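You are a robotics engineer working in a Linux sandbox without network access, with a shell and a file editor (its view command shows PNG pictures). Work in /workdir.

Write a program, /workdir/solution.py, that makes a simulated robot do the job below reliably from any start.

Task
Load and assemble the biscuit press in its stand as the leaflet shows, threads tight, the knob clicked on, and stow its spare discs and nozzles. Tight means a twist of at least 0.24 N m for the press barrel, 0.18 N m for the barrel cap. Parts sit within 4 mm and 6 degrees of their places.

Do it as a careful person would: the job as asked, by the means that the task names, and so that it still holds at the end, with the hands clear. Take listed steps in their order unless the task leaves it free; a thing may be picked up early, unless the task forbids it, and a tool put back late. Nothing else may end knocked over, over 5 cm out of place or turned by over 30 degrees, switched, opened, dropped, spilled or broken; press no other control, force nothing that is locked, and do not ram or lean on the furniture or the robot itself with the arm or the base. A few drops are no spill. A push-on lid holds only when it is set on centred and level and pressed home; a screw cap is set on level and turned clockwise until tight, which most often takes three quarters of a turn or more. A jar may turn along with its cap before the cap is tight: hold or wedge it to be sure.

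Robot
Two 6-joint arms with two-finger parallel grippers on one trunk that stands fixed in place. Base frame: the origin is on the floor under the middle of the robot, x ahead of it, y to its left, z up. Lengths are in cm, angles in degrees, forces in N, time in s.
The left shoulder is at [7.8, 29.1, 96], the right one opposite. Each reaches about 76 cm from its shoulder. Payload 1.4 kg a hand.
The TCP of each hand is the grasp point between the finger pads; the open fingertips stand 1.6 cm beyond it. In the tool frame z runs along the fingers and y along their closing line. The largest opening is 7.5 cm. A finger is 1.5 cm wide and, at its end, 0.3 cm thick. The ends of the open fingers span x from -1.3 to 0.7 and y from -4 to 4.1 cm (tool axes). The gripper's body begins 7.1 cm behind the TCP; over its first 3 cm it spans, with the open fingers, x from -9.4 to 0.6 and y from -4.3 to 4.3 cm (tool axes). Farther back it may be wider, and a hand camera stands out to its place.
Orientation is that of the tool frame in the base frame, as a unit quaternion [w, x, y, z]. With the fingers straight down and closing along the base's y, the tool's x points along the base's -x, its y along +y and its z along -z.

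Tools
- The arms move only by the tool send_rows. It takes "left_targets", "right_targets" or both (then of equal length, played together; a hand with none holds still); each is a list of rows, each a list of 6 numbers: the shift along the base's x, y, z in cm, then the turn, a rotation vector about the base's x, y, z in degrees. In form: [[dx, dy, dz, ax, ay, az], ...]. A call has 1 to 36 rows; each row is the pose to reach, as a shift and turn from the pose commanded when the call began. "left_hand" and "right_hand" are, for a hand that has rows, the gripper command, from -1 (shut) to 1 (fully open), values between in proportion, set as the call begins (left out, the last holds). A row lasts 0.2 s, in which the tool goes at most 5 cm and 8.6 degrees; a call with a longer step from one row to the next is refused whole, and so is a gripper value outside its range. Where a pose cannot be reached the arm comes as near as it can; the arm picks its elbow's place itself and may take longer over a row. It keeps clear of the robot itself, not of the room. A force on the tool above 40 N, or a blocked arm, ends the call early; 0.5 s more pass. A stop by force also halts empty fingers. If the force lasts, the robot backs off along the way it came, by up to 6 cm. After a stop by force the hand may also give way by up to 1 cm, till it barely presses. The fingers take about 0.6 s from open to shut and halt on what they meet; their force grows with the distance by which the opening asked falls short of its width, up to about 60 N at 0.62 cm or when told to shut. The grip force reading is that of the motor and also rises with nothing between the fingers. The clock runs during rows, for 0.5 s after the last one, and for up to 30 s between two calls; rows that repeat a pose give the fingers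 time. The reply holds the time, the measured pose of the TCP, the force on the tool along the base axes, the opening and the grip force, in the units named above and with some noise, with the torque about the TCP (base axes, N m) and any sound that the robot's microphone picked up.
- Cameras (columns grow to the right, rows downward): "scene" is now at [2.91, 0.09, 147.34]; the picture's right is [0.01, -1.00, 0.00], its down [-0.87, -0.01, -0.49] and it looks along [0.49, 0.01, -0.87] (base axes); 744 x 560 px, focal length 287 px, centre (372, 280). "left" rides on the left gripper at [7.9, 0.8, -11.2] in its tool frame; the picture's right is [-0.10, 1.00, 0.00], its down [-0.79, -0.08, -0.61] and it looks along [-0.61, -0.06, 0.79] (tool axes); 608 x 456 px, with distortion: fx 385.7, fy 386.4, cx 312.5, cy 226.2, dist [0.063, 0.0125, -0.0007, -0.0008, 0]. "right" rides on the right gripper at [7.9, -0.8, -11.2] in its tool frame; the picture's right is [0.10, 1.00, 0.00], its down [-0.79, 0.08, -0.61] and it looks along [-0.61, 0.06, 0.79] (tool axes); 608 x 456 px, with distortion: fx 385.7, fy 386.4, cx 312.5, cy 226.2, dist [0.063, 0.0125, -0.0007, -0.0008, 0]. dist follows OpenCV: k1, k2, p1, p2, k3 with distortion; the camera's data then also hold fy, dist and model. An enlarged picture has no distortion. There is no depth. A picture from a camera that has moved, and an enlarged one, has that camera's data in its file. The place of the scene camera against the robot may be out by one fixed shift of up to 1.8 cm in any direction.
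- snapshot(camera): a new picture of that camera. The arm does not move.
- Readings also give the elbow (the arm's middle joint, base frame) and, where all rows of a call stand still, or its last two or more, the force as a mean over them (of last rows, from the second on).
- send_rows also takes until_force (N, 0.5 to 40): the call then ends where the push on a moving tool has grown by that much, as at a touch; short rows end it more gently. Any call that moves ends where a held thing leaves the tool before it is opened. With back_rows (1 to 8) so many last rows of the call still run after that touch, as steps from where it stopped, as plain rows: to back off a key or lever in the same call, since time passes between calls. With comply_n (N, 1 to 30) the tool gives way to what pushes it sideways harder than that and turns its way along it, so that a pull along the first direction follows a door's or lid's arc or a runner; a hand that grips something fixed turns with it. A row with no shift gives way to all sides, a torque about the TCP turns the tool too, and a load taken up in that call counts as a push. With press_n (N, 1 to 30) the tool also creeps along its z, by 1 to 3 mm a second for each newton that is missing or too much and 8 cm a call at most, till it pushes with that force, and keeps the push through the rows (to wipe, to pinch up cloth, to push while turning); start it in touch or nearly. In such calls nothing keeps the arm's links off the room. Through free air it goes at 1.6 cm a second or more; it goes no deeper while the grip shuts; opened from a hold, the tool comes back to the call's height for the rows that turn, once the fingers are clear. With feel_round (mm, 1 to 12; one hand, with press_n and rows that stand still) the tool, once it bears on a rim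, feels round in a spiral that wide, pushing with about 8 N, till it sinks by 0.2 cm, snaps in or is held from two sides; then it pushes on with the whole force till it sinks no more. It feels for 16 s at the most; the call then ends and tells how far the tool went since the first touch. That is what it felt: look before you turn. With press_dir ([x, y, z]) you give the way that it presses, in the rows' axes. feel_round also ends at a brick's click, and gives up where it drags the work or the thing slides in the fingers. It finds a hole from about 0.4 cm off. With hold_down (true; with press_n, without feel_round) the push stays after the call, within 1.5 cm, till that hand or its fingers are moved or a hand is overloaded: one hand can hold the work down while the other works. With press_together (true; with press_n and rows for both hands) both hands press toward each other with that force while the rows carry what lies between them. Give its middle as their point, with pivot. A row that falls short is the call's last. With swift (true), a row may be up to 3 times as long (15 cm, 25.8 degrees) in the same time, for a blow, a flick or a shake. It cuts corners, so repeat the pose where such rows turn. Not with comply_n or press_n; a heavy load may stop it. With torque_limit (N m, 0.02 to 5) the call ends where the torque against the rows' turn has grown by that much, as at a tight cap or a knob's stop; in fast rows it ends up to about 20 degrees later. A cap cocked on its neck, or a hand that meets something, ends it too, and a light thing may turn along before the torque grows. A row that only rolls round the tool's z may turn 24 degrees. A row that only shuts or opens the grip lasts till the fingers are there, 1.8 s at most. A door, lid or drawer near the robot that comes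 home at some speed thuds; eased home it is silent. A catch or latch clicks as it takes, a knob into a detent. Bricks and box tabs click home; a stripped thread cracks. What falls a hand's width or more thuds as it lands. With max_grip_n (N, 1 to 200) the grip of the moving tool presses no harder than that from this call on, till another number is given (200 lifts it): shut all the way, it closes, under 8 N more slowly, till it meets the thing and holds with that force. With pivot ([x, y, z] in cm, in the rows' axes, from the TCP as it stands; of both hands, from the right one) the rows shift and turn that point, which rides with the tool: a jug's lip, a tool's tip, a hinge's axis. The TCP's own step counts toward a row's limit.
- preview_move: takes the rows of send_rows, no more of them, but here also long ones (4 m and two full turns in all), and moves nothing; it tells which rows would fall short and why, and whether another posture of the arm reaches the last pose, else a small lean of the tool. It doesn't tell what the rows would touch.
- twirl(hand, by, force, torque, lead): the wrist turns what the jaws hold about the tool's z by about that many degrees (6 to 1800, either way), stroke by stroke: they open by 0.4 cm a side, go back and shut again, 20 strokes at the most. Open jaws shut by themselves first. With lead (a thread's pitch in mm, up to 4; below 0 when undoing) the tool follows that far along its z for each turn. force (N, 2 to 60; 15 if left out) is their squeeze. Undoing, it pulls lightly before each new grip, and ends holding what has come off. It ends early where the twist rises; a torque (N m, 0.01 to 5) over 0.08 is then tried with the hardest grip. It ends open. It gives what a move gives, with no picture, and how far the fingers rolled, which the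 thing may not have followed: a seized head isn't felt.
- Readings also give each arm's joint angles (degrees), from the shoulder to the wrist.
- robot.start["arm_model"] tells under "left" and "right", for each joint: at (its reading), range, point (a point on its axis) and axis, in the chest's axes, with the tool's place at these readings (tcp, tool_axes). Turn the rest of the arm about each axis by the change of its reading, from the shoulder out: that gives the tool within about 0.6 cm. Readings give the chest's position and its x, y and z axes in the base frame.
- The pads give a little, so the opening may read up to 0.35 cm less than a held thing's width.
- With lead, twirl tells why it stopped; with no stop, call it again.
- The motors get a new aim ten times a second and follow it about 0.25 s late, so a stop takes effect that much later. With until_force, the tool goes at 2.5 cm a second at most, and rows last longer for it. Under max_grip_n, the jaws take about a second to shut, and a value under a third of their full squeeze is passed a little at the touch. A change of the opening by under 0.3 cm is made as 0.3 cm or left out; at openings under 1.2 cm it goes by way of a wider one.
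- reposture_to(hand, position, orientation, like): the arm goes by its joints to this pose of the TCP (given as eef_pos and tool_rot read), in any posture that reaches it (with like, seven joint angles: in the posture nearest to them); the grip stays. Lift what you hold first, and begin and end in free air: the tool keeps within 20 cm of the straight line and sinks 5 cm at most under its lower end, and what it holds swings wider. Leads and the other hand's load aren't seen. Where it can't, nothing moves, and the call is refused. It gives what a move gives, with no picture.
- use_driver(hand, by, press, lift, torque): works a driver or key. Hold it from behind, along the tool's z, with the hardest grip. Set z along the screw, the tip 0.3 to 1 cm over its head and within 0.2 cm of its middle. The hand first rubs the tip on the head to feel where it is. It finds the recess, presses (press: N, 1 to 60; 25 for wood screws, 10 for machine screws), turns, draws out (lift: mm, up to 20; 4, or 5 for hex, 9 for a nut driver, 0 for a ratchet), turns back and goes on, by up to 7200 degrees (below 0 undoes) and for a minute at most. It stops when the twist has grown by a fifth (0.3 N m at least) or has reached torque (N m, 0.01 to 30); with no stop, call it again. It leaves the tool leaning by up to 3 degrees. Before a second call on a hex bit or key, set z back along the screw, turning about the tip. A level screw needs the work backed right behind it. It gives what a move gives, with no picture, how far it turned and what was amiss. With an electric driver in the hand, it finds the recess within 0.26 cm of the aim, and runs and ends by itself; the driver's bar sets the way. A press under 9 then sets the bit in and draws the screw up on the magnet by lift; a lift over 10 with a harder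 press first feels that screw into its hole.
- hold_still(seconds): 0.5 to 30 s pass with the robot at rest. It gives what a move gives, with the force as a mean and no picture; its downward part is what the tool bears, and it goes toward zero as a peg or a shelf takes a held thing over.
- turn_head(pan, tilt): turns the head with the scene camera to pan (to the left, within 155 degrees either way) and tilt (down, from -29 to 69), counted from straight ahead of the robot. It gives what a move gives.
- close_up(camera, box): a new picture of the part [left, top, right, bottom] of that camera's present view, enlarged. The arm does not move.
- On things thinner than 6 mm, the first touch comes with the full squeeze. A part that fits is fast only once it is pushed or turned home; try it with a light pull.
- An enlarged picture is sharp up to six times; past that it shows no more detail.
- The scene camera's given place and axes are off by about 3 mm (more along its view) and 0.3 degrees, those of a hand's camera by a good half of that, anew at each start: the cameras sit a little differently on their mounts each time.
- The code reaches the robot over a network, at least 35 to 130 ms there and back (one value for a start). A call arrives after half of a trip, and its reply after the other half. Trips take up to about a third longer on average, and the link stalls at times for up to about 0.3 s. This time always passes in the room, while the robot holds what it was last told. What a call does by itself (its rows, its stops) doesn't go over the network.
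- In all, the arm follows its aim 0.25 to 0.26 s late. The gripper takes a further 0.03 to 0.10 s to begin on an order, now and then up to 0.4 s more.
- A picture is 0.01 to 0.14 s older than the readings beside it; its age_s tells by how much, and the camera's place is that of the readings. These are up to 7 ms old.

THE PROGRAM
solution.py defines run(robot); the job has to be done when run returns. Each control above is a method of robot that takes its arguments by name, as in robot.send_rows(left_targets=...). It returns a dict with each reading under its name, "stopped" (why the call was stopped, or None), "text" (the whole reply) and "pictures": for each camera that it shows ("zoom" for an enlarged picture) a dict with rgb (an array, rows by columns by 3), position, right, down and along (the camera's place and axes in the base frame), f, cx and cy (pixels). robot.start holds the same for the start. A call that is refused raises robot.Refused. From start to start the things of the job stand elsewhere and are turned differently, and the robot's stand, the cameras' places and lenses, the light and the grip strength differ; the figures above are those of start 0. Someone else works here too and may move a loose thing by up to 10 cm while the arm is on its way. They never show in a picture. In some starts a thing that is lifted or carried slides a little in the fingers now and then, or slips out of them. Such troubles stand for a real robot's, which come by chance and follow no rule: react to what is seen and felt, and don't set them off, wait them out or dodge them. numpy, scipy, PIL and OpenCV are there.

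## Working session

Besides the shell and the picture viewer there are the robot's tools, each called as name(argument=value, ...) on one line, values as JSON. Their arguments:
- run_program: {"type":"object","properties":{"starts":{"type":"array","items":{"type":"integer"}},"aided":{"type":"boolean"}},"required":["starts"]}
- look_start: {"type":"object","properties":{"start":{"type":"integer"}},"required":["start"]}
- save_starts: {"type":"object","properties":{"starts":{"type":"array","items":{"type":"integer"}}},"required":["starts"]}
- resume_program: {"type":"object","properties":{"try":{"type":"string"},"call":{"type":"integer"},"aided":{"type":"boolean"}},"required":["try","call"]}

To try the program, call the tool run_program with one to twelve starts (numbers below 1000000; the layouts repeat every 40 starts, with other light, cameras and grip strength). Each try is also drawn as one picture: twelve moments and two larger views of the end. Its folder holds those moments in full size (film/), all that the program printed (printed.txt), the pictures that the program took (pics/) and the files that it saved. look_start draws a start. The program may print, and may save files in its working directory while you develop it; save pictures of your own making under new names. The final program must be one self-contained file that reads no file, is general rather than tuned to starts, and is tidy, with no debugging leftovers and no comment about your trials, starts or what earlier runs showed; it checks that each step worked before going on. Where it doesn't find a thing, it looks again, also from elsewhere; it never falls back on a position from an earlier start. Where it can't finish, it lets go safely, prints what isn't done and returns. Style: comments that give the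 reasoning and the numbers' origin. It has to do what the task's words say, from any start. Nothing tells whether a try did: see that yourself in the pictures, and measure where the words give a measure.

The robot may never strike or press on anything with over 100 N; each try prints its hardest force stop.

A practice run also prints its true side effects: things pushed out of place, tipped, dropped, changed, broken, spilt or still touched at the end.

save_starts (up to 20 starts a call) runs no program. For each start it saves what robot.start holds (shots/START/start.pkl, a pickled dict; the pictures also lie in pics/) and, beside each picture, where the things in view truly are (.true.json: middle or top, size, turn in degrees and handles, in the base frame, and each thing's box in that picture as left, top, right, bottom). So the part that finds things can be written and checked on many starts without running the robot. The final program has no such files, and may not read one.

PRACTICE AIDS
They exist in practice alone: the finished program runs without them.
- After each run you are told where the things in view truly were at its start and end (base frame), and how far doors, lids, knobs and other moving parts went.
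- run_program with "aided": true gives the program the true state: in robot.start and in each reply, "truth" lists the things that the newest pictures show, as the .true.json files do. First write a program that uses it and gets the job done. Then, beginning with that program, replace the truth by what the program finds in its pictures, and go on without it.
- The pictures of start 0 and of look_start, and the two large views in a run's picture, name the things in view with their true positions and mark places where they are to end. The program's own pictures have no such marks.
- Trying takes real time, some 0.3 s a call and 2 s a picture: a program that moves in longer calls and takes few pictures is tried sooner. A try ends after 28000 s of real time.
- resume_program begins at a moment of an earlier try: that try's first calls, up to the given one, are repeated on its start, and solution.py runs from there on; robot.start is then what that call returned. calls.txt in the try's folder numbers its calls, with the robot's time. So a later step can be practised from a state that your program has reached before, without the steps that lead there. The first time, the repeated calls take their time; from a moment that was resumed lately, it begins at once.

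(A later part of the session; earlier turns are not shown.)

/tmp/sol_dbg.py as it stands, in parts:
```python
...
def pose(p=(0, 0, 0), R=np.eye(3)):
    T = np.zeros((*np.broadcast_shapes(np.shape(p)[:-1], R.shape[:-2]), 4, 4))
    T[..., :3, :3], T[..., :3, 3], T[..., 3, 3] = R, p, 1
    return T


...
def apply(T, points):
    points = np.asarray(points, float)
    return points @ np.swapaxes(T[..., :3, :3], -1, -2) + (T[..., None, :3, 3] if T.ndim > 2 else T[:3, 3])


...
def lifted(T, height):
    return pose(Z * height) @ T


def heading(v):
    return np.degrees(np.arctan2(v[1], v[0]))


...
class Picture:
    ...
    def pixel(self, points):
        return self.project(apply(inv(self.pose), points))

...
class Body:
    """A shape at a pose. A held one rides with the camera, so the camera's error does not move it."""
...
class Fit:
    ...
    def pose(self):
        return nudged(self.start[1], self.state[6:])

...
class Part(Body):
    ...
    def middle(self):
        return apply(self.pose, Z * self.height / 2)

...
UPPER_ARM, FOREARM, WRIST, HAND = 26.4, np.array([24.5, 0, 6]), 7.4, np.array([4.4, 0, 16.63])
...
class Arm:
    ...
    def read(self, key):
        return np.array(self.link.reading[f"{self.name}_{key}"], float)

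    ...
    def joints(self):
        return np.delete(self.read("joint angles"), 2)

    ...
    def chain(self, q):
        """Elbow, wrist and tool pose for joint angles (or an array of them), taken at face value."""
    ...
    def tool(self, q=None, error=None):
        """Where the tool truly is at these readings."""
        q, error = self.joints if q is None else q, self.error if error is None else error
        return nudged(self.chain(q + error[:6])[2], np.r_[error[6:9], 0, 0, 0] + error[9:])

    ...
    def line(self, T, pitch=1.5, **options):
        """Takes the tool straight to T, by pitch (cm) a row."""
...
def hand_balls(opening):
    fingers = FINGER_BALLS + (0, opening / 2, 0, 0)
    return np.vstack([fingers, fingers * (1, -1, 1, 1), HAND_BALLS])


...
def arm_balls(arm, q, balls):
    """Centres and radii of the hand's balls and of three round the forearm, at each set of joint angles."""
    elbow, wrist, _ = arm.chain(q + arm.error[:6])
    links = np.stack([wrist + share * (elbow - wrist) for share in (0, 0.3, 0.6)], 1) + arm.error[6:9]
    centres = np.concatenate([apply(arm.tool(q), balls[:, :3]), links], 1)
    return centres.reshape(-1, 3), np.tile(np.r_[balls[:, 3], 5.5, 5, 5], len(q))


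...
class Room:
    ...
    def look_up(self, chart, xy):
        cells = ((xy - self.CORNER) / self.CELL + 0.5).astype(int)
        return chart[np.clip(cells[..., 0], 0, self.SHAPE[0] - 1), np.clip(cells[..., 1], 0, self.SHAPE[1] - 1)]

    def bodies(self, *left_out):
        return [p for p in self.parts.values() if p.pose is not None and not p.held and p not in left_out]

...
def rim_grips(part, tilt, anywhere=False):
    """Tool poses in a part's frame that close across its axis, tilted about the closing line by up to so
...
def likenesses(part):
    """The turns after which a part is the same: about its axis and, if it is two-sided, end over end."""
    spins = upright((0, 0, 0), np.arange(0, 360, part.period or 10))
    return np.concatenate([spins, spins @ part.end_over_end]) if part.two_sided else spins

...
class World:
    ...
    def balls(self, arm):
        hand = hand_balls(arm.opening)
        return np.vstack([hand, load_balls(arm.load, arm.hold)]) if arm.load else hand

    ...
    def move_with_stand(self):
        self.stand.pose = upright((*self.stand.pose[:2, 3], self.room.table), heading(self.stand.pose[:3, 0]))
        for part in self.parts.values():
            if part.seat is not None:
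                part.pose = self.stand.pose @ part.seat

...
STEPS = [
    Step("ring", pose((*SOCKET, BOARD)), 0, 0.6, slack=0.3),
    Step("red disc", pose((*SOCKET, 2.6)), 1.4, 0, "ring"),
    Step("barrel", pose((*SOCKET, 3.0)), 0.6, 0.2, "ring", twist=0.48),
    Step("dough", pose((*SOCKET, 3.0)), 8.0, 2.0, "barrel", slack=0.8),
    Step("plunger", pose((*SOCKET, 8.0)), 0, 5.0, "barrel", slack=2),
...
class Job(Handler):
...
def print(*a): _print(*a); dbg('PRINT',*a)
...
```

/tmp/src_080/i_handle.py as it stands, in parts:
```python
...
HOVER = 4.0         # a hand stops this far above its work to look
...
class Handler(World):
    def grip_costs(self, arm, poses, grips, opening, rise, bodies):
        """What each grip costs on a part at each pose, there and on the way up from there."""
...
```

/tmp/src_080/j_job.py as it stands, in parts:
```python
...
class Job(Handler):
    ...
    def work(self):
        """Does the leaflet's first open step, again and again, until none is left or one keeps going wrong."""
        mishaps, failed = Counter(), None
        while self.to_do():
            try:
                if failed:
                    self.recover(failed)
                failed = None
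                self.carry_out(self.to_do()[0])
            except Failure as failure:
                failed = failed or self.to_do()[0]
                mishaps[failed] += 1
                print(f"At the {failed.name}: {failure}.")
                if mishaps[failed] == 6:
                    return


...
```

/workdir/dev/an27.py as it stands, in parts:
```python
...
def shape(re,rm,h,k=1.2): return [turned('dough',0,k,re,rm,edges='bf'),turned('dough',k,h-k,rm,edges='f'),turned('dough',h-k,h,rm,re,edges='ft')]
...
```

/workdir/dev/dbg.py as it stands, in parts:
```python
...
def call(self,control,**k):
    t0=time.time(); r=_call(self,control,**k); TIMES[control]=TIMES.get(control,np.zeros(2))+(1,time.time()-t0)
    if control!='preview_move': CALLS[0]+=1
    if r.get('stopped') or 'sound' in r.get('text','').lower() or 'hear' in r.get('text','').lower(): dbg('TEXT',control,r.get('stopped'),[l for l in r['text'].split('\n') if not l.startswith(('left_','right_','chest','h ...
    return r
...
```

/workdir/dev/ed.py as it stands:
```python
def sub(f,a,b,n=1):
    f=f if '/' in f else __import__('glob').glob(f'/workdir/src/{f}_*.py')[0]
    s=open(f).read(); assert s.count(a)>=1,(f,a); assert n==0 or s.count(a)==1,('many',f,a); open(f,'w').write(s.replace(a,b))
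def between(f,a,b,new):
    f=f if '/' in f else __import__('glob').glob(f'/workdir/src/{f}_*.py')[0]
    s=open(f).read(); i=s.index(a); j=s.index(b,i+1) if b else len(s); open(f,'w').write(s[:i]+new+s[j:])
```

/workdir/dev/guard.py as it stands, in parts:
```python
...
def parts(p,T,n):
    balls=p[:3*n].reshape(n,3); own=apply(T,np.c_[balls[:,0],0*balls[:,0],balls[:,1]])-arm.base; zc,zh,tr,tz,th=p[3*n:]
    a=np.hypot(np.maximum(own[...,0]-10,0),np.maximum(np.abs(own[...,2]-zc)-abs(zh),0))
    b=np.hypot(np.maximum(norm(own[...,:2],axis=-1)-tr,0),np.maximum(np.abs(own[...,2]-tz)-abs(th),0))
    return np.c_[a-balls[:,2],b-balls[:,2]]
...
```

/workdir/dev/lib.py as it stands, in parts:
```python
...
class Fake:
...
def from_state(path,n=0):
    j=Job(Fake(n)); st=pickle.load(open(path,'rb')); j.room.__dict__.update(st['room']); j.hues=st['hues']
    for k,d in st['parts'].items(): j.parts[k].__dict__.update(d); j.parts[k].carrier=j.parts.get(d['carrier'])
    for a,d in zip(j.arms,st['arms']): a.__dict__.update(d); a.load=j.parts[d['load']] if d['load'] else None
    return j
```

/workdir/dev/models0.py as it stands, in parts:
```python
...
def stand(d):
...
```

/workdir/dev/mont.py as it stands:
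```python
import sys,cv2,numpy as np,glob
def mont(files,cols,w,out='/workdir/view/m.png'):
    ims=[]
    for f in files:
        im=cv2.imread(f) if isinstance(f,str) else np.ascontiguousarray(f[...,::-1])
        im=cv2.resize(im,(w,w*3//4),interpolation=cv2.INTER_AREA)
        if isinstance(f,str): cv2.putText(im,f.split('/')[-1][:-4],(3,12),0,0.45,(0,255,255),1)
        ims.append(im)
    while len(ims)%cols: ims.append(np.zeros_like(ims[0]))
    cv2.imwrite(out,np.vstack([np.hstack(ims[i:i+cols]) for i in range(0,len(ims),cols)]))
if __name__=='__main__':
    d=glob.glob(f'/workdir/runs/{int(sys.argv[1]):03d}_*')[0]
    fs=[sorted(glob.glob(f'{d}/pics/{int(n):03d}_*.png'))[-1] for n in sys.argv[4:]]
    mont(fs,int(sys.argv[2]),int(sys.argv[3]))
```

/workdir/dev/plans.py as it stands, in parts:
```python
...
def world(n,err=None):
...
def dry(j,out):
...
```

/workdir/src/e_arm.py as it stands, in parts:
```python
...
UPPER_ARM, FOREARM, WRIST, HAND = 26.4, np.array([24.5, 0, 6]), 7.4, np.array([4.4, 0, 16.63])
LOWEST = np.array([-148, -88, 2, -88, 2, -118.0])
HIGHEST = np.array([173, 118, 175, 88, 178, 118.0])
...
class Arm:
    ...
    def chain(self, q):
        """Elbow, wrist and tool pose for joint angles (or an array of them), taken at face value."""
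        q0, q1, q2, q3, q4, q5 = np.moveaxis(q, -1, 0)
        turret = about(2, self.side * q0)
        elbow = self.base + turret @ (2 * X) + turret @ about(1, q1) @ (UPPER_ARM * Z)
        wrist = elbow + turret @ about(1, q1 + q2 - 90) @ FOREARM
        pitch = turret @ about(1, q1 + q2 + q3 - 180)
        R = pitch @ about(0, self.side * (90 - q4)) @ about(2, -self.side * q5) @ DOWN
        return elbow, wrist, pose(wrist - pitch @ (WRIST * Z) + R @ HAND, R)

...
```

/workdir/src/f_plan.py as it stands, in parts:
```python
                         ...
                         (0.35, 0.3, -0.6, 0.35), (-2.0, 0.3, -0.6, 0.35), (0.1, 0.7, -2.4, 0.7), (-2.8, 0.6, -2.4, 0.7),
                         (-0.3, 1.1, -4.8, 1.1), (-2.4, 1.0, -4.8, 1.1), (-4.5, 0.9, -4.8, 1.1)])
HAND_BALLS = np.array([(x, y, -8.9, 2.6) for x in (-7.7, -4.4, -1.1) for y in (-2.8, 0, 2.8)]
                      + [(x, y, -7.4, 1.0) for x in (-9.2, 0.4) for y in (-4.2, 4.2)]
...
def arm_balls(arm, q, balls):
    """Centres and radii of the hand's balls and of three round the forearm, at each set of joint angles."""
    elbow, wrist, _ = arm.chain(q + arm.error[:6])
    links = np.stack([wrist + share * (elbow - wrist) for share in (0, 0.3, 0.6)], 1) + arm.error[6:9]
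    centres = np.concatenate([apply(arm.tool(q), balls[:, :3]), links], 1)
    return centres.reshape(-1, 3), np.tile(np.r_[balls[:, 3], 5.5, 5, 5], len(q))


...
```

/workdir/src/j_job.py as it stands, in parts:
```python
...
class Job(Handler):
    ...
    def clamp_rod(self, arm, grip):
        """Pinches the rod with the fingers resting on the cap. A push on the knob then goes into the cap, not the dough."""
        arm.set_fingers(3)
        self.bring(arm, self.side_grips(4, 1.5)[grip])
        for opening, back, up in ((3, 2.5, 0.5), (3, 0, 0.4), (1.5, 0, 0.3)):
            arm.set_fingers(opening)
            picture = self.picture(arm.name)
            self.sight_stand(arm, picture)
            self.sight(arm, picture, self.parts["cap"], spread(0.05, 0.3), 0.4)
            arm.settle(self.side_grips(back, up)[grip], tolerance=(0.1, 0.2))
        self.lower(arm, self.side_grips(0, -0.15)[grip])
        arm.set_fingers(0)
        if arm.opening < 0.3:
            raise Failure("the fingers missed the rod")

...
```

View /workdir/view/m.png

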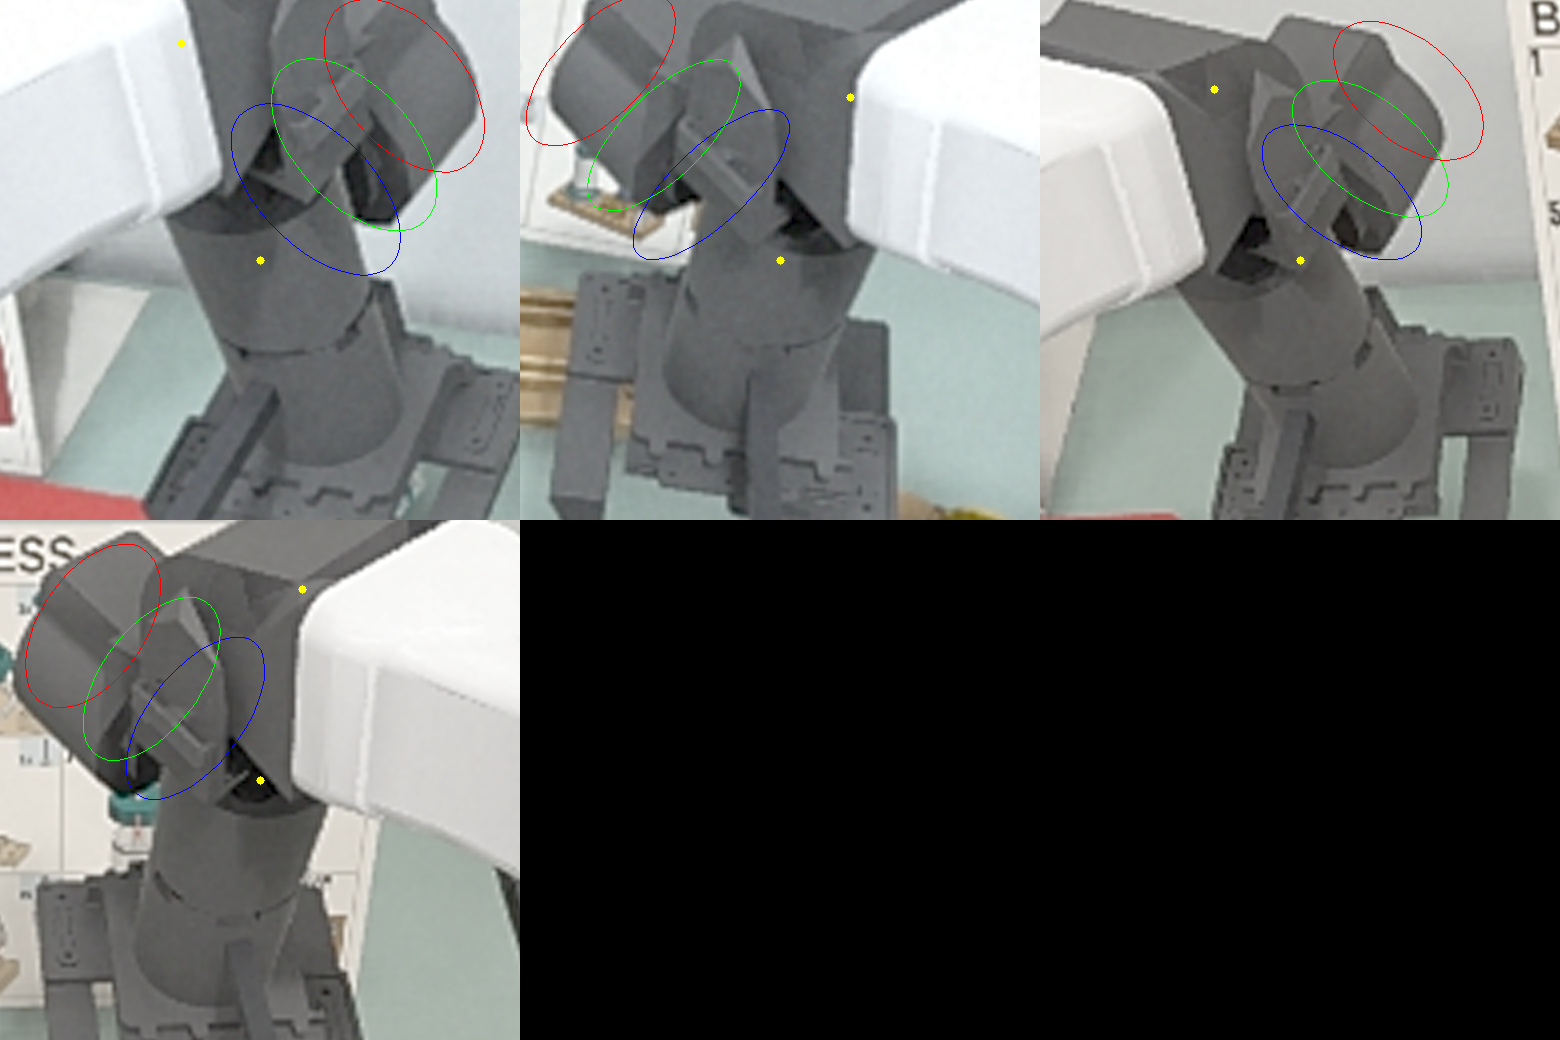

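```bash
cd /workdir; python3 - <<'E'
exec(open('/workdir/dev/ed.py').read())
sub('e','''        """Elbow, wrist and tool pose for joint angles (or an array of them), taken at face value."""''','''        """Elbow, wrist, tool pose and roll motor for joint angles (or an array of them), taken at face value."""''')
sub('e','''        return elbow, wrist, pose(wrist - pitch @ (WRIST * Z) + R @ HAND, R)''','''        return elbow, wrist, pose(wrist - pitch @ (WRIST * Z) + R @ HAND, R), wrist + pitch @ ROLL_MOTOR''')
sub('e','''LOWEST = np''','''ROLL_MOTOR = np.array([6.8, 0, -WRIST])     # the middle of the motor that stands out ahead of the wrist
LOWEST = np''')
sub('f','''    """Centres and radii of the hand's balls and of three round the forearm, at each set of joint angles."""
    elbow, wrist, _ = arm.chain(q + arm.error[:6])
    links = np.stack([wrist + share * (elbow - wrist) for share in (0, 0.3, 0.6)], 1) + arm.error[6:9]
''','''    """Centres and radii of the hand's balls and of four round the wrist and the forearm, at each set of joint angles."""
    elbow, wrist, _, motor = arm.chain(q + arm.error[:6])
    links = np.stack([motor] + [wrist + share * (elbow - wrist) for share in (0, 0.3, 0.6)], 1) + arm.error[6:9]
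''')
sub('f','np.r_[balls[:, 3], 5.5, 5, 5]','np.r_[balls[:, 3], 4.3, 5.5, 5, 5]')
E
grep -n 'def finger_solids' -A16 src/*.py | cut -c1-200; cat > dev/balls.py <<'E'
exec(open('/workdir/dev/lib.py').read())
ims=[]
for n in map(int,sys.argv[1:]):
    j=Job(Fake(n)); shot=j.link.reading['pictures']['scene']; pic=Picture(shot,None)
    S=6; im=cv2.resize(np.ascontiguousarray(shot['rgb'][...,::-1]),None,fx=S,fy=S,interpolation=cv2.INTER_CUBIC)
    im=(255*(im/255.)**0.6).astype(np.uint8)
    for a in j.arms:
        c,r=arm_balls(a,a.joints[None],hand_balls(a.opening))
        px=pic.pixel(c); d=(c-pic.pose[:3,3])@pic.pose[:3,2]
        o=im.copy(); m=np.zeros(o.shape[:2],np.uint8)
        for p,dd,rr in zip(px,d,r): cv2.circle(m,tuple((p*S).astype(int)),int(287*rr/dd*S),255,-1)
        o[cv2.Canny(m,50,100)>0]=(0,255,0)
        x,y=(pic.pixel(apply(a.tool(),np.array([-4,0,-7.])))*S).astype(int); o=np.pad(o,((900,900),(900,900),(0,0)))
        ims.append(o[y+640:y+1160,x+640:x+1160])
cv2.imwrite('/workdir/view/m.png',np.vstack([np.hstack(ims[k:k+3]) for k in range(0,len(ims),3)]))
E
python3 dev/balls.py 100 104 109
```

```text
src/d_parts.py:49:def finger_solids(opening):
src/d_parts.py-50-    """Both fingers and the gripper's body, in the tool frame. A finger is a tapering plate,
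src/d_parts.py-51-    given by z, front edge, back edge and thickness of five sections."""
src/d_parts.py-52-    sections = ((1.6, 0.68, -0.69, 0.15), (-1.09, 0.57, -2.68, 0.74), (-2.56, 0.72, -3.56, 1.16),
src/d_parts.py-53-                (-4.52, 0.7, -4.77, 2.01), (-6.2, 0.7, -6.5, 2.4))
src/d_parts.py-54-    solids = [block("black", (-4.3, 0, -9), (10.4, 18, 5.8))]
src/d_parts.py-55-    solids[0].lines = []
src/d_parts.py-56-    for side in (-1, 1):
src/d_parts.py-57-        corners = np.array([[(x, side * (opening / 2 + 0.04 + y), z) for x, y in ((front, thick), (back, 0), (front, 0), (back, 0.5 * thick))]
src/d_parts.py-58-                            for z, front, back, thick in sections])
src/d_parts.py-59-        for k in range(4):
src/d_parts.py-60-            solids.append(hull("black", corners[k:k + 2].reshape(-1, 3)))
src/d_parts.py-61-            # The edges that stand out against the table as the hand's camera sees them.
src/d_parts.py-62-            solids[-1].lines = [corners[k:k + 2, 0]] * (k < 3) + [corners[k:k + 2, 1]] * (k < 2) + [corners[0, 1:3]] * (k == 0)
src/d_parts.py-63-    return solids
src/d_parts.py-64-
src/d_parts.py-65-
```

View /workdir/view/m.png

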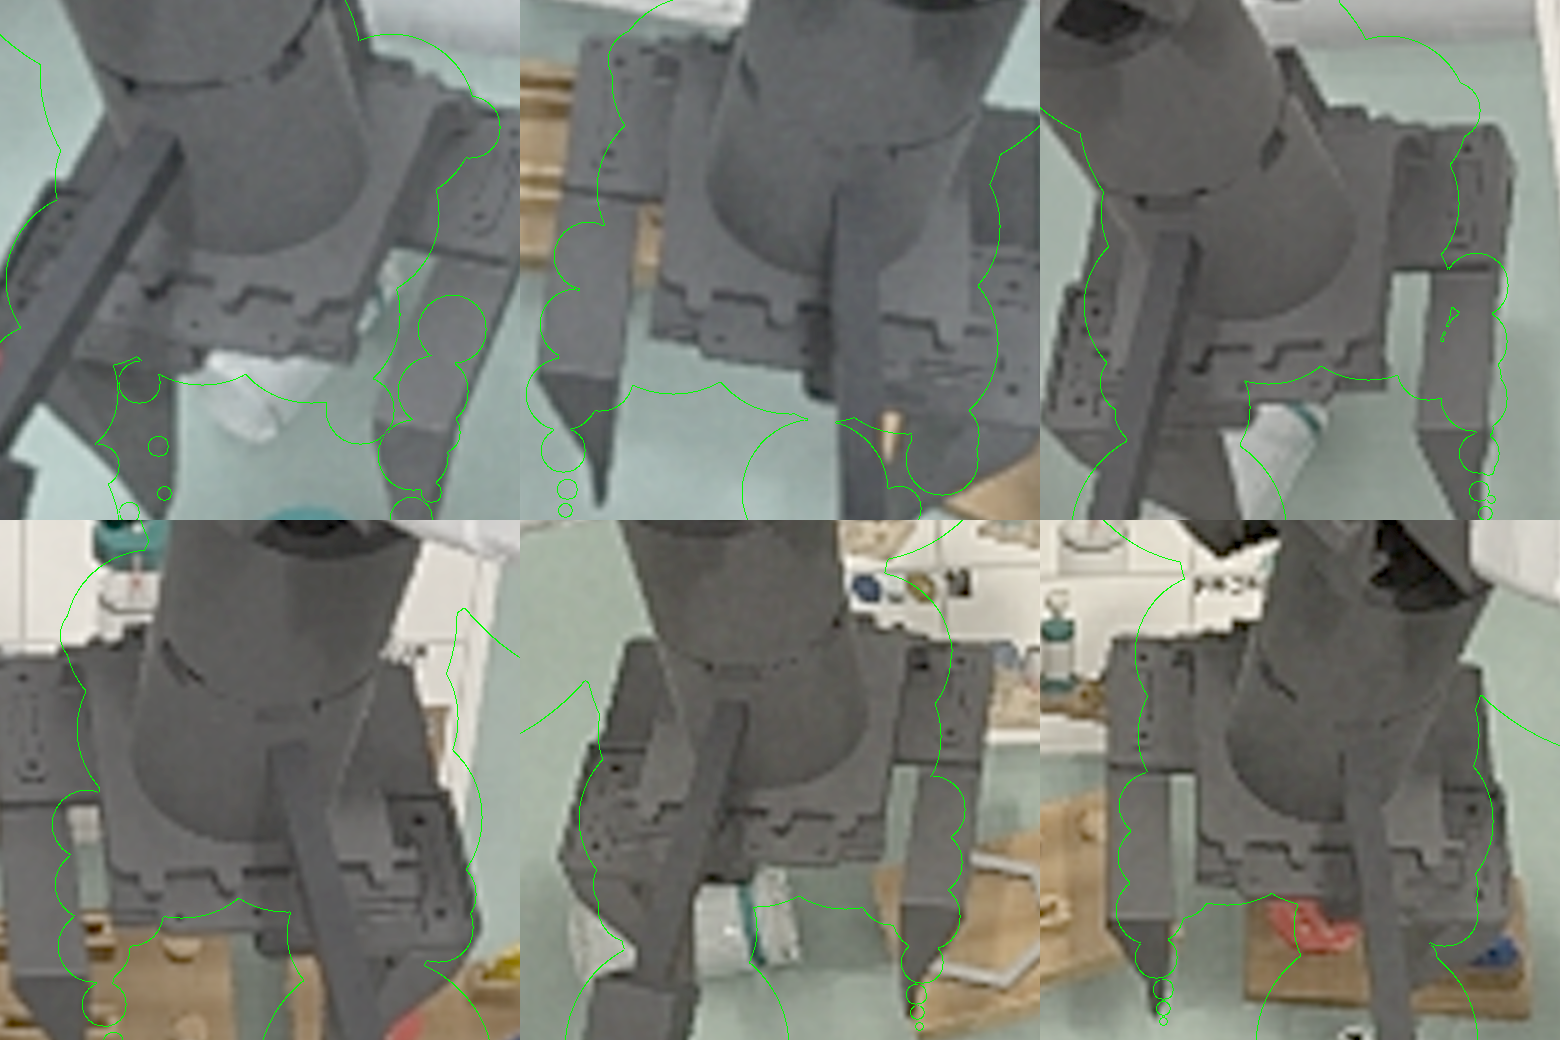

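```bash
cd /workdir; python3 - <<'E'
exec(open('/workdir/dev/ed.py').read())
sub('f','''(-2.4, 1.0, -4.8, 1.1), (-4.5, 0.9, -4.8, 1.1)])''','''(-2.4, 1.0, -4.8, 1.1), (-4.5, 0.9, -4.8, 1.1)]
                        + [(x, 1.2, -7.4, 1.5) for x in (-0.5, -3.1, -5.7, -8.3)])''')
E
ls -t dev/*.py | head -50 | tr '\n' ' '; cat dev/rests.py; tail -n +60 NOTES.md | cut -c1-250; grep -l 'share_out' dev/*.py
```

```text
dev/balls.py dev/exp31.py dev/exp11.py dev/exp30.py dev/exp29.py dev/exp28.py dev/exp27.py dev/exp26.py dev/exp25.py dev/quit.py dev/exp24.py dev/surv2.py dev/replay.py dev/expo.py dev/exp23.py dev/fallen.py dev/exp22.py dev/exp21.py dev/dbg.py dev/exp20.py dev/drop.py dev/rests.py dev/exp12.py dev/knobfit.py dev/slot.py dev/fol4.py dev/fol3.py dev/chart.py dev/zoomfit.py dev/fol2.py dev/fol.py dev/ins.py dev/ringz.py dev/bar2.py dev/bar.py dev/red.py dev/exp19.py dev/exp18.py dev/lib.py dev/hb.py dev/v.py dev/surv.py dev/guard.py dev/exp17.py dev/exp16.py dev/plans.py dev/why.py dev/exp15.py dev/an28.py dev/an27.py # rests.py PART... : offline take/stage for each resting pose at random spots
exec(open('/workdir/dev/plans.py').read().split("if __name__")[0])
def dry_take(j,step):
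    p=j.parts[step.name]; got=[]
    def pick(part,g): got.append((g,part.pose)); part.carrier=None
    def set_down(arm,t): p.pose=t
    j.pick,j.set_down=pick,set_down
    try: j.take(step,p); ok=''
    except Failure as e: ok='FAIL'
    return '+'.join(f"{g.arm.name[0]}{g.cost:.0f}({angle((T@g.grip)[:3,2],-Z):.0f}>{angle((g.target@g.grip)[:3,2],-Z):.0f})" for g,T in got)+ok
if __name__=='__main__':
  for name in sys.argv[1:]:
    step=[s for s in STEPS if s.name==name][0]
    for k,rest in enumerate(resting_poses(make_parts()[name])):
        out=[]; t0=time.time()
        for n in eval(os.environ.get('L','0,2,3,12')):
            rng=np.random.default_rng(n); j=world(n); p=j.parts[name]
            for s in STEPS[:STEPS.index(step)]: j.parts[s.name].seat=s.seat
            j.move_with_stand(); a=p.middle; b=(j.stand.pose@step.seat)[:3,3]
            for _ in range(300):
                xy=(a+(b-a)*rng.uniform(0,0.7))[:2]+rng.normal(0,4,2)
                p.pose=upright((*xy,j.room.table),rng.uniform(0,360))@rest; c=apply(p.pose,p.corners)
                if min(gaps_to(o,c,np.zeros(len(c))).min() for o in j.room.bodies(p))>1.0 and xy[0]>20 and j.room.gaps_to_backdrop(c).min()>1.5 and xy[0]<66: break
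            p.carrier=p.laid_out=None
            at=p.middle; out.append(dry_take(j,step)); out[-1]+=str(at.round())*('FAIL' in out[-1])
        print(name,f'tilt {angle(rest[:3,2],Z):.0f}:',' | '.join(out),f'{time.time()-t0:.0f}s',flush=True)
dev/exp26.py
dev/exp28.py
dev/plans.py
```

```bash
cd /workdir; cat dev/plans.py; cat dev/exp28.py | head -30
```

```text
exec(open('/workdir/dev/lib.py').read())
import os
NAMES={'press stand':'stand','six-sided end ring':'ring','chilled dough roll':'dough','plunger':'plunger','press barrel':'barrel','barrel cap':'cap','plunger knob':'knob','saucer':'saucer','drying block':'drying block'}
def world(n,err=None):
    if os.path.exists(f'/workdir/surv/{n}.pkl'):
        j=Job(Fake(n)); st=pickle.load(open(f'/workdir/surv/{n}.pkl','rb')); j.room.__dict__.update(st['room']); j.note='real'
        for k,d in st['parts'].items(): j.parts[k].__dict__.update(d); j.parts[k].carrier=j.parts.get(d['carrier'])
        for a in j.arms: a.error[8]=j.room.table-73
        return j
    f=Fake(n); j=Job(f); j.room.table=73.0; noz=['first nozzle','second nozzle']; L=layout(n)
    for t in L:
        nm=NAMES.get(t['name']) or (noz.pop(0) if t['name']=='piping nozzle' and noz else None)
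        if not nm: continue
        p=j.parts[nm]; base=upright((*t['centre'][:2],73),t['yaw'])
        if nm=='barrel':
            pic=Picture(f.start['pictures']['scene']); opts=[]
            for by in (0,90,180,270):
                T=base@upright((0,0,0),by)@p.laid_out; T[:2,3]+=np.array(t['centre'][:2])-apply(T,Z*5)[:2]
                opts.append((Fit(pic,Body(p.solids,T),lying(1.5,3),[]).slide(2.5).refine().score,by,T))
            sc,by,p.pose=max(opts,key=lambda o:o[0]); j.note=f'[by{by} {sc:.2f}]'
        elif nm=='dough': p.pose=base@p.laid_out
        else: p.pose=base
    r=j.parts['drying block']
    if r.pose is not None:
        j.parts['red disc'].pose=r.pose@pose((*PEDESTAL,2.2)); j.parts['blue disc'].pose=r.pose@on_edge(*BLOCK_SLOTS[0],1.2); j.parts['yellow disc'].pose=r.pose@on_edge(*BLOCK_SLOTS[1],1.2)
    j.overview=Picture(f.start['pictures']['scene']); chart_table(j.room,j.overview,j.room.bodies())
    j.room.bare=np.maximum(j.room.bare,np.where((np.arange(190)[:,None]*.5+5<45)&(np.arange(190)[:,None]*.5+5>20)&(np.abs(np.arange(320)*.5-75)<36),6,0))
    if err is not None:
        for a in j.arms: a.error[:6]=err.normal(0,2,6)
    return j
BY=0
def dry(j,out):
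    for step in STEPS:
        p=j.parts[step.name]
        if p.pose is None: out.append(f'{step.name[:4]}:?'); continue
        got=[]
        def pick(part,g): got.append(g); part.carrier=None
        def set_down(arm,t): p.pose=t
        j.pick,j.set_down=pick,set_down
        try: j.take(step,p); out.append(f"{step.name[:4]}:"+'+'.join(f'{g.arm.name[0]}{g.cost:.0f}'+(f'R{angle(g.grip[:3,2],-Z):.0f}' if step.seat[2,2]<.5 and g.width>1 else '') for g in got))
        except Failure as e: out.append(f'{step.name[:4]}:FAIL')
        p.seat=step.seat; j.move_with_stand()
        try:
            if step.twist: a,g,l=j.turning_range(p,p.pose); out.append(f'({a.name[0]}{l:.0f})')
            if step.click: h,g,pu,k=j.share_out(); out.append(f'({h.name[0]})')
        except Failure as e: out.append('(FAIL)')
if __name__=='__main__':
    for n in (map(int,sys.argv[1:]) if sys.argv[1:] else range(40)):
        t0=time.time(); j=world(n); out=[]
        if j.stand.pose is None: print(n,'no stand'); continue
        dry(j,out); print(n,getattr(j,'note',''),' '.join(o.split(':')[-1] if 'FAIL' not in o and '?' not in o else o for o in out),f'{time.time()-t0:.0f}s',flush=True)

def pk(self, arm, push, forces, tag):
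    arm.set_fingers(0, 20)
    self.bring(arm, self.pushes(3)[push])
    self.sight_work(arm, self.parts["knob"])
    arm.settle(self.pushes(1)[push], tolerance=(0.15, 0.3))
    self.lower(arm, self.pushes(-0.3)[push])
    q = arm.joints; h=self.other(arm)
    def show(t):
        r=self.link.reading; dbg('X',tag,t,'q',arm.joints,'aim',arm.aim,'tip',apply(arm.tool(),TIP),'F',arm.read('contact_force'),r.get('stopped'), 'snap' in r['text'])
    show('start')
    for f in forces:
        a=q+arm.strain(q,-f*Z); start=arm.chain(arm.aim)[2]
        path=np.linspace(arm.aim,a,4)[1:].tolist()+[a]*2
        rows=[step_between(start,arm.chain(np.array(x))[2]).tolist() for x in path]
        dbg('X   preview',self.link.call('preview_move',right_targets=rows)['text'][:300])
        r=self.link.call('send_rows',right_targets=rows); arm.aim=a; show(f)
        if r['stopped']: arm.reset_aim(); break
    arm.play([arm.rest(q)]*2); self.back_off(arm)
def click(self):
    holder, grip, pusher, push = self.share_out()
    self.clamp_rod(holder, grip); self.keep_still(holder)
    # does the preview know the other arm?
    self.bring(pusher, self.pushes(3)[push])
    d=holder.tool()[:3,3]-8*holder.tool()[:3,2]-pusher.tool()[:3,3]
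    dbg('X into other',self.link.call('preview_move',right_targets=[[*(d*k/8),0,0,0] for k in range(1,9)])['text'][:500])
    pk(self,pusher,push,(8,12,14,16),'holder')
    self.park(pusher); self.room.busy={}
    holder.set_fingers(3); holder.line(lifted(holder.tool(), 0.4)); holder.line(self.side_grips(4, 1.5)[grip], 0.8); self.park(holder)
    pk(self,pusher,push,(8,12,14,16,18),'alone')
```

```bash
cd /workdir; python3 - <<'E'
exec(open('/workdir/dev/ed.py').read())
sub('j','''        for opening, back, up in ((3, 2.5, 0.5), (3, 0, 0.4), (1.5, 0, 0.3)):''','''        for opening, back, up in ((3, 2.5, 1), (3, 0, 1), (3, 0, 0.4), (1.5, 0, 0.3)):     # coming in lower, they may drag the cap along''')
sub('j','holder.line(lifted(holder.tool(), 0.4))','holder.line(lifted(holder.tool(), 0.8))')
E
ls surv | wc -l; (python3 dev/plans.py $(seq 0 19) > /tmp/p1.txt 2>&1 &  python3 dev/plans.py $(seq 20 39) > /tmp/p2.txt 2>&1; wait); cat /tmp/p1.txt /tmp/p2.txt
```

```text
19
0 real l2 r2 l5+l0 (l180) l0 l1 l1 (l180) l1 (l) r1 r1 r1 r0 17s
1 real l1 r2 l5+l1 (l120) l1 l2 l2 (l110) l2 (l) r1 r1 r0 r0 14s
2 real l0 r2 l4+l0 (l180) l0 l1 l4 (l180) l1 (l) r1 r1R75 r1 l3 17s
3 real l1 r0 l11+l0 (r180) r0 r0 l1 (r180) r1 (l) l4 l5 r1 r0 16s
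4 real l0 r2 l6+l4+l0 (l180) l0 l1 l1 (l180) l1 (l) r2 r1 r3 r0 46s
5 real l1 r0 l8+l0 (l180) l0 l0 l0 (l180) l1 (l) r1 r1 r0 r4 15s
6 real l0 l0 l6+l0 (l180) l0 l1 l1 (l180) l1 (l) r2 r1 r3 r1 14s
7 real l0 r2 l8+l0 (l170) l1 l1 l1 (l150) l1 (l) r2 r1 r1 r0 12s
8 real r0 r0 l4+r0 (r180) r0 r4 r4 (r180) r1 (l) r0R90 r1R83 r0 l1 15s
9 real l0 r0 l5+l0 (l180) l0 l1 l1 (l180) l1 (l) r0 r0 r0 r1 20s
10 real l0 r0 l6+l0 (l180) l0 l0 l1 (l180) l0 (l) r2 r1 r1 r0 15s
11 real l1 r1 l6+l0 (l180) l0 l1 l1 (l180) l0 (l) r1 r1 r1 r0 18s
12 real l9+r2 r1 l8+r1 (r110) r2 l3 l5 (r110) l3 (l) r2 r0 r1 r2 15s
13 real r0 r0 l6+r0 (r180) r0 l2 r4 (r180) r1 (l) r0 r0 r0 r0 18s
14 [by0 0.38] l0 l0 l6+l0 (l180) l1 l1 l1 (l160) l1 (l) r1 r1 r0 r0 17s
15 [by0 0.45] l0 red :? l7+l0 (l180) l0 l1 l2 (l180) l1 (l) blue:? yell:? r0 r0 13s
16 real l0 r0 l6+l4+l0 (l180) l0 l0 l0 (l180) l0 (l) r1 r1 r4 r1 52s
17 [by0 0.41] l0 r2 l5+l4+l0 (l180) l0 l1 l1 (l180) l0 (l) r1R75 r1 r5 r4 48s
18 [by0 0.19] r0 r0 l5+r0 (r180) r0 l2 l4 (r180) knob:? r0 r0 r0 r0 13s
19 real ring:? r0 r7+l0 (l180) doug:? l0 l1 (l180) knob:? r0 r0 r2 r2 9s
20 [by270 0.17] l0 r2 l6+l4+l0 (l180) l0 l1 l1 (l180) l1 (l) r2R68 r1 firs:FAIL r2 71s
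21 [by0 0.35] l0 r0 l4+l0 (l180) l0 l0 l0 (l180) l0 (l) r1 r1 r0 l1 18s
22 real l5 r0 l5+l5+r0 (r130) r1 l2 l2 (r140) l2 (l) r0 r0 r0 r0 52s
23 [by0 0.51] l1 r1 l5+l0 (l160) l1 l1 l2 (l130) l1 (l) r1 r0 r1 r0 15s
24 [by180 0.27] l1 r0 l6+l6+l1 (l140) l1 l2 l2 (l120) l1 (l) r1 r1 r0 r0 49s
25 [by0 0.31] l0 r0 l5+r4+r0 (r180) r0 l1 l1 (r180) l0 (l) r0 r1 r1 r0 52s
26 [by0 0.29] l0 red :? l4+l0 (l180) l1 l1 l2 (l160) l1 (l) blue:? yell:? r0 r0 14s
27 [by0 0.40] l2 r0 l16+r0 (r140) r1 plun:? l3 (r140) r1 (l) r1 r0 r0 seco:? 13s
28 [by0 0.14] r2 r0 l8+r0 (r180) r0 r0 l5 (r180) l3 (l) r0R83 r0R83 r0 r1 16s
29 [by0 0.46] l0 r1 l4+l0 (l180) l0 l1 l1 (l180) l0 (l) r3R60 r1 r1 r0 22s
30 real l0 r0 r4+r0 (r170) r1 l1 l2 (r140) l2 (l) r0 r1 r0 r0 19s
31 [by0 0.38] r0 r0 l4+l0 (l180) l0 l1 l0 (l180) l0 (l) r0 r1 r2 r1 15s
32 [by0 0.36] l0 r0 l5+l4+l0 (l180) l0 l0 l0 (l180) l0 (l) r0R83 r0R97 r4 r1 44s
33 [by0 0.34] l2 r0 l8+l0 (l180) l0 l0 l0 (l180) l2 (l) r1 r1 l0 r0 8s
34 [by0 0.34] l0 r0 l5+l4+l0 (l180) l0 l1 l1 (l180) l0 (l) r1 r1 r0 r1 19s
35 [by0 0.45] l0 r0 l5+l4+l0 (l180) l0 l0 l1 (l180) l0 (l) r0 r1 r0 r1 22s
36 [by0 0.34] l1 r0 l7+r1 (r140) r1 l2 l4 (r120) l3 (l) l4 l3 l0 r6 6s
37 [by0 0.40] l3 red :? l6+r0 (r180) r1 r1 l4 (r140) l3 (l) blue:? yell:? r0 r0 5s
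38 real r2 r1 l6+l2 (r100) r2 l3 l4 (r90) l3 (l) r2R68 r0 r2 r1 5s
39 [by0 0.39] l1 r0 l5+r0 (r180) r0 r1 l2 (r180) r1 (l) r1 r1 r1 r0 7s
```

```bash
cd /workdir; sed -n 30,45p src/i_handle.py; cat > /tmp/t20.py <<'E'
exec(open('/workdir/dev/plans.py').read().split("if __name__")[0])
j=world(20)
for n,p in j.parts.items():
    if p.pose is not None: print(n,p.middle.round(1),round(heading(p.pose[:3,0])))
for s in STEPS[:9]: j.parts[s.name].seat=s.seat
j.move_with_stand(); p=j.parts['first nozzle']; step=STEPS[9]
target=j.stand.pose@step.seat
FB=FINGER_BALLS.copy()
for tag,fb in (('new',FB),('old',FB[:11])):
    FINGER_BALLS=fb
    grips,costs,width=rim_grips(p,45); al=likenesses(p)
    for arm in j.arms:
        take=j.grip_costs(arm,p.pose@al,grips,width+2,HOVER+1,j.room.bodies(p)+[Body(p.solids,p.pose)])
        put=j.grip_costs(arm,target@al,grips,width+.8,step.entry+HOVER,j.room.bodies(p))
        print(tag,arm.name,np.isfinite(take).sum(),take.min(),np.isfinite(put).sum(),put.min())
E
python3 /tmp/t20.py; ls -d runs/*start20; S=20 dev/log.sh $(ls -d runs/*start20 | tail -1 | sed 's/runs.0*//; s/_.*//') | grep -A8 'DONE yellow' | cut -c1-150
```

```text
            blind = self.room.open_view(arm, above, tools[fine][:, :3, 3]) < 8
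            costs[fine] += 0.4 * self.room.cost(arm, above, balls, bodies) + 1.5 * blind
        return costs

    def plan(self, part, source, targets, rise, choice, target_costs=0.0):
        """The best grasp that takes a part from the source pose to one of the targets by one of a choice of grips,
        or None. The part's symmetry leaves the hand's direction free at either end, so each is chosen by itself."""
        (grips, costs, width), alike = choice, likenesses(part)
        sources, ends = source @ alike, (np.array(targets)[:, None] @ alike).reshape(-1, 4, 4)
        best, others = None, self.room.bodies(part)
        for arm in self.arms:
            take = self.grip_costs(arm, sources, grips, min(width + 2, FULL_OPENING), HOVER + 1, others + [Body(part.solids, source)])
            fine = np.isfinite(take)
            take[fine] += 0.4 * self.room.cost(arm, (sources[:, None] @ grips)[fine], hand_balls(width), others)      # once shut
            usable = np.isfinite(take).any(0)
            if not usable.any():
stand [49.2  4.1 74.9] -85
drying block [ 40.4 -20.6  74.4] -107
saucer [34.3 10.7 73.6] 121
ring [31.2 21.5 73.8] -81
cap [46.4 33.5 73.8] -42
barrel [57.8 37.4 75.3] 73
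dough [34.3 10.7 75.8] 121
plunger [36.1 42.4 77.6] -115
knob [46.5 25.4 74.4] -133
red disc [ 41.5 -17.   75.4] -107
blue disc [ 41.5 -24.6  76.4] -107
yellow disc [ 37.3 -23.3  76.4] -107
first nozzle [ 52.7 -16.   74.9] -12
second nozzle [ 29.4 -10.1  74.9] 122
new left 0 inf 2 3.1055911965815914
new right 0 inf 2 3.1055911965815914
old left 0 inf 2 3.1055911965815914
old right 0 inf 2 3.1055911965815914
runs/056_start20
[619] DONE yellow disc t=1186 n disc[48.8, 10.0, 75.8]y-40t0 n disc[47.2, 1.6, 77.4]y-88t85 n disc[52.0, 1.7, 77.4]y-90t85
[621] find_missing [] 0.0s
[632] take ('right', (1.1), 'tilt', (8.0)) 0.3s
[646] lower 0.04999025604062979 0.0s
[647] gauge first nozzle True sc 0.49 load [8.27 2.53 2.36] nozzle[52.5, -3.9, 77.1]y-18t1 nozzle[29.4, -10.1, 74.9]y122t0
[650] seated? first nozzle (array([0.07, 0.16, 0.28]), (1.8)) 
[650] DONE first nozzle t=1237 nozzle[52.5, -3.9, 77.1]y-18t0 nozzle[29.4, -10.1, 74.9]y122t0
[652] find_missing [] 0.0s
[669] take ('right', (0.5), 'tilt', (0.0)) 0.6s
```

```bash
cd /workdir; cat > /tmp/t20.py <<'E'
exec(open('/workdir/dev/plans.py').read().split("if __name__")[0])
j=world(20); print('offline backdrop at nozzle', j.room.look_up(j.room.backdrop,np.array([52.7,-16.])))
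f=min(glob.glob('runs/056_start20/state_*.pkl'),key=lambda f:int(f.split('_')[-1][:-4]))
j=from_state(f,20); print('real', j.room.look_up(j.room.backdrop,np.array([52.7,-16.])))
out=[]; dry(j,out); print(out)
E
python3 /tmp/t20.py
```

```text
offline backdrop at nozzle 2.6536955364170924
real 4.8950000000000005
['ring:l0', 'red :r2', 'barr:l5+l0', '(l180)', 'doug:l0', 'plun:l1', 'cap:l1', '(l180)', 'knob:l1', '(l)', 'blue:r1', 'yell:r1', 'firs:r1', 'seco:r0']
```

```bash
cd /workdir; sed -i "s/if r.get('stopped') or 'sound'/if r.get('stopped') or 'leant' in r.get('text','') or 'sound'/" dev/dbg.py; sed -i 's/mishaps\[failed\] == 6/mishaps[failed] == 10/' src/j_job.py; S=66 dev/log.sh 73 | sed -n 8,40p | cut -c1-170; ls runs/073_start66/ov/*.jpg | sed -n 14,45p | xargs -n1 basename | tr '\n' ' '
```

```text
[53] find_missing [] 0.0s
[73] TEXT send_rows stopped in row 4 (left hand): the held thing left the tool; the commanded pose is now the measured one ["left joints allow a turn about the tool's z o
[74] PRINT At the red disc: the left arm was stopped: stopped in row 4 (left hand): the held thing left the tool; the commanded pose is now the measured one.
[82]   fallen red disc 2s [((0.67), (0.75), [48.6, -15.2, 75.4], 18), ((0.64), (0.67), [48.8, -15.3, 75.4], 16), ((0.42), (0.49), [48.4, -15.2, 75.4], 17)]
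[82]   fallen red disc 2s [((0.61), (0.72), [47.0, 50.5, 76.2], 44), ((0.58), (0.66), [54.3, 50.4, 76.0], 129), ((0.57), (0.76), [44.9, 64.3, 76.5], 123)]
[82]   fallen red disc 2s [((0.62), (0.63), [48.6, -15.3, 75.6], 167), ((0.58), (0.62), [48.7, -15.3, 75.4], 15), ((0.54), (0.64), [48.9, -15.4, 75.4], 17)]
[82]   fallen red disc 2s [((0.56), (0.81), [44.6, 52.4, 76.7], 125), ((0.51), (0.6), [47.0, 50.7, 76.0], 43), ((0.43), (0.61), [56.4, 52.7, 76.9], 58)]
[82] look_round {'stand': [50, 4, 76], 'drying': [49, -17, 76], 'saucer': [36, 10, 75], 'cap': [42, 32, 75], 'barrel': [65, 33, 77], 'dough': [36, 10, 77], 'plunge': [53,
[86] seated? ring (array([0.02, 0.05, 0.03]), (0.4)) 
[91]   fallen red disc 5s [((0.41), (0.41), [48.6, -14.9, 76.2], 160), ((0.36), (0.36), [48.6, -14.7, 76.3], 128), ((0.33), (0.39), [48.4, -14.8, 75.3], 161)]
[95] SEEK red disc [[49.0, -13.0, 76.0], [49.0, -15.0, 75.0]] -> ([48.7, -14.8, 76.3], 'tilt', 163, 'hd', 95) 6s n disc[47.9, -15.1, 75.1]y-134t19 n disc[50.8, -19.6, 76.
[95] find_missing [] 5.8s
[110] take ('right', (2.6), 'tilt', (38.0)) 0.5s
[117] lower 0.04305732740182577 0.0s
[118] gauge red disc True sc 0.52 load [-5.9  -0.13  4.92] n disc[50.3, 9.7, 77.8]y-19t1 n disc[50.8, -19.6, 76.4]y-80t93 n disc[46.5, -20.4, 76.4]y-80t93
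[123] seated? red disc (array([-0.22, -0.17,  0.51]), (159.6)) [0.43]
[126] seated? red disc (array([-0.22, -0.19,  0.53]), (159.2)) [0.26]
[128] seated? red disc (array([-0.24, -0.22,  0.65]), (159.4)) [0.34]
[128] PRINT At the red disc: the red disc is not seen in its place.
[135]   fallen red disc 3s [((0.84), (0.84), [51.1, 9.6, 77.1], 18), ((0.76), (0.76), [50.9, 9.6, 77.8], 155), ((0.67), (0.67), [50.3, 9.4, 78.7], 85)]
[135]   fallen red disc 2s [((0.85), (0.91), [51.1, 9.6, 77.2], 18), ((0.75), (0.75), [50.9, 9.5, 77.9], 25), ((0.68), (0.68), [50.1, 9.4, 78.9], 87)]
[135]   fallen red disc 3s [((0.6), (0.66), [51.1, 8.9, 76.4], 135), ((0.51), (0.66), [51.5, 9.6, 76.7], 85), ((0.45), (0.65), [51.9, 9.5, 76.6], 83)]
[135]   fallen red disc 2s [((0.86), (0.86), [51.1, 9.6, 77.1], 18), ((0.73), (0.73), [50.8, 9.5, 77.9], 155), ((0.71), (0.71), [51.6, 9.8, 76.8], 85)]
[135] look_round {'stand': [50, 4, 76], 'drying': [49, -17, 76], 'saucer': [36, 10, 75], 'cap': [42, 32, 75], 'barrel': [65, 33, 77], 'dough': [36, 10, 77], 'plunge': [53
[138] seated? red disc (array([-0.22, -0.18,  0.54]), (20.8)) [0.25]
[140] seated? red disc (array([-0.24, -0.23,  0.66]), (20.6)) [0.32]
[141] seated? ring (array([-0.03, -0.04,  0.22]), (1.1)) 
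[143] find_missing [] 0.0s
[163] seated? red disc (array([-0.23, -0.14,  0.63]), (20.6)) [0.33]
[166] seated? red disc (array([-0.18, -0.19,  0.53]), (20.8)) [0.26]
[168] seated? red disc (array([-0.17, -0.18,  0.55]), (20.6)) [0.32]
[168] PRINT At the red disc: the red disc is not seen in its place.
[175]   fallen red disc 2s [((0.8), (0.8), [51.3, 9.7, 77.1], 15), ((0.75), (0.75), [51.0, 9.6, 77.9], 23), ((0.7), (0.73), [51.3, 9.0, 76.5], 51)]
0082_f0.jpg 0082_f1.jpg 0082_f2.jpg 0082_f3.jpg 0083_l.jpg 0086_l.jpg 0091_f0.jpg 0093_r.jpg 0095_r.jpg 0099_r.jpg 0102_r.jpg 0106_r.jpg 0112_r.jpg 0114_r.jpg 0118_r.jpg 0123_r.jpg 0126_l.jpg 0128_l.jpg 0135_f0.jpg 0135_f1.jpg 0135_f2.jpg 0135_f3.jpg 0136_l.jpg 0138_l.jpg 0140_l.jpg 0141_l.jpg 0146_l.jpg 0153_l.jpg 0163_l.jpg 0166_l.jpg 0168_l.jpg 0175_f0.jpg 
```

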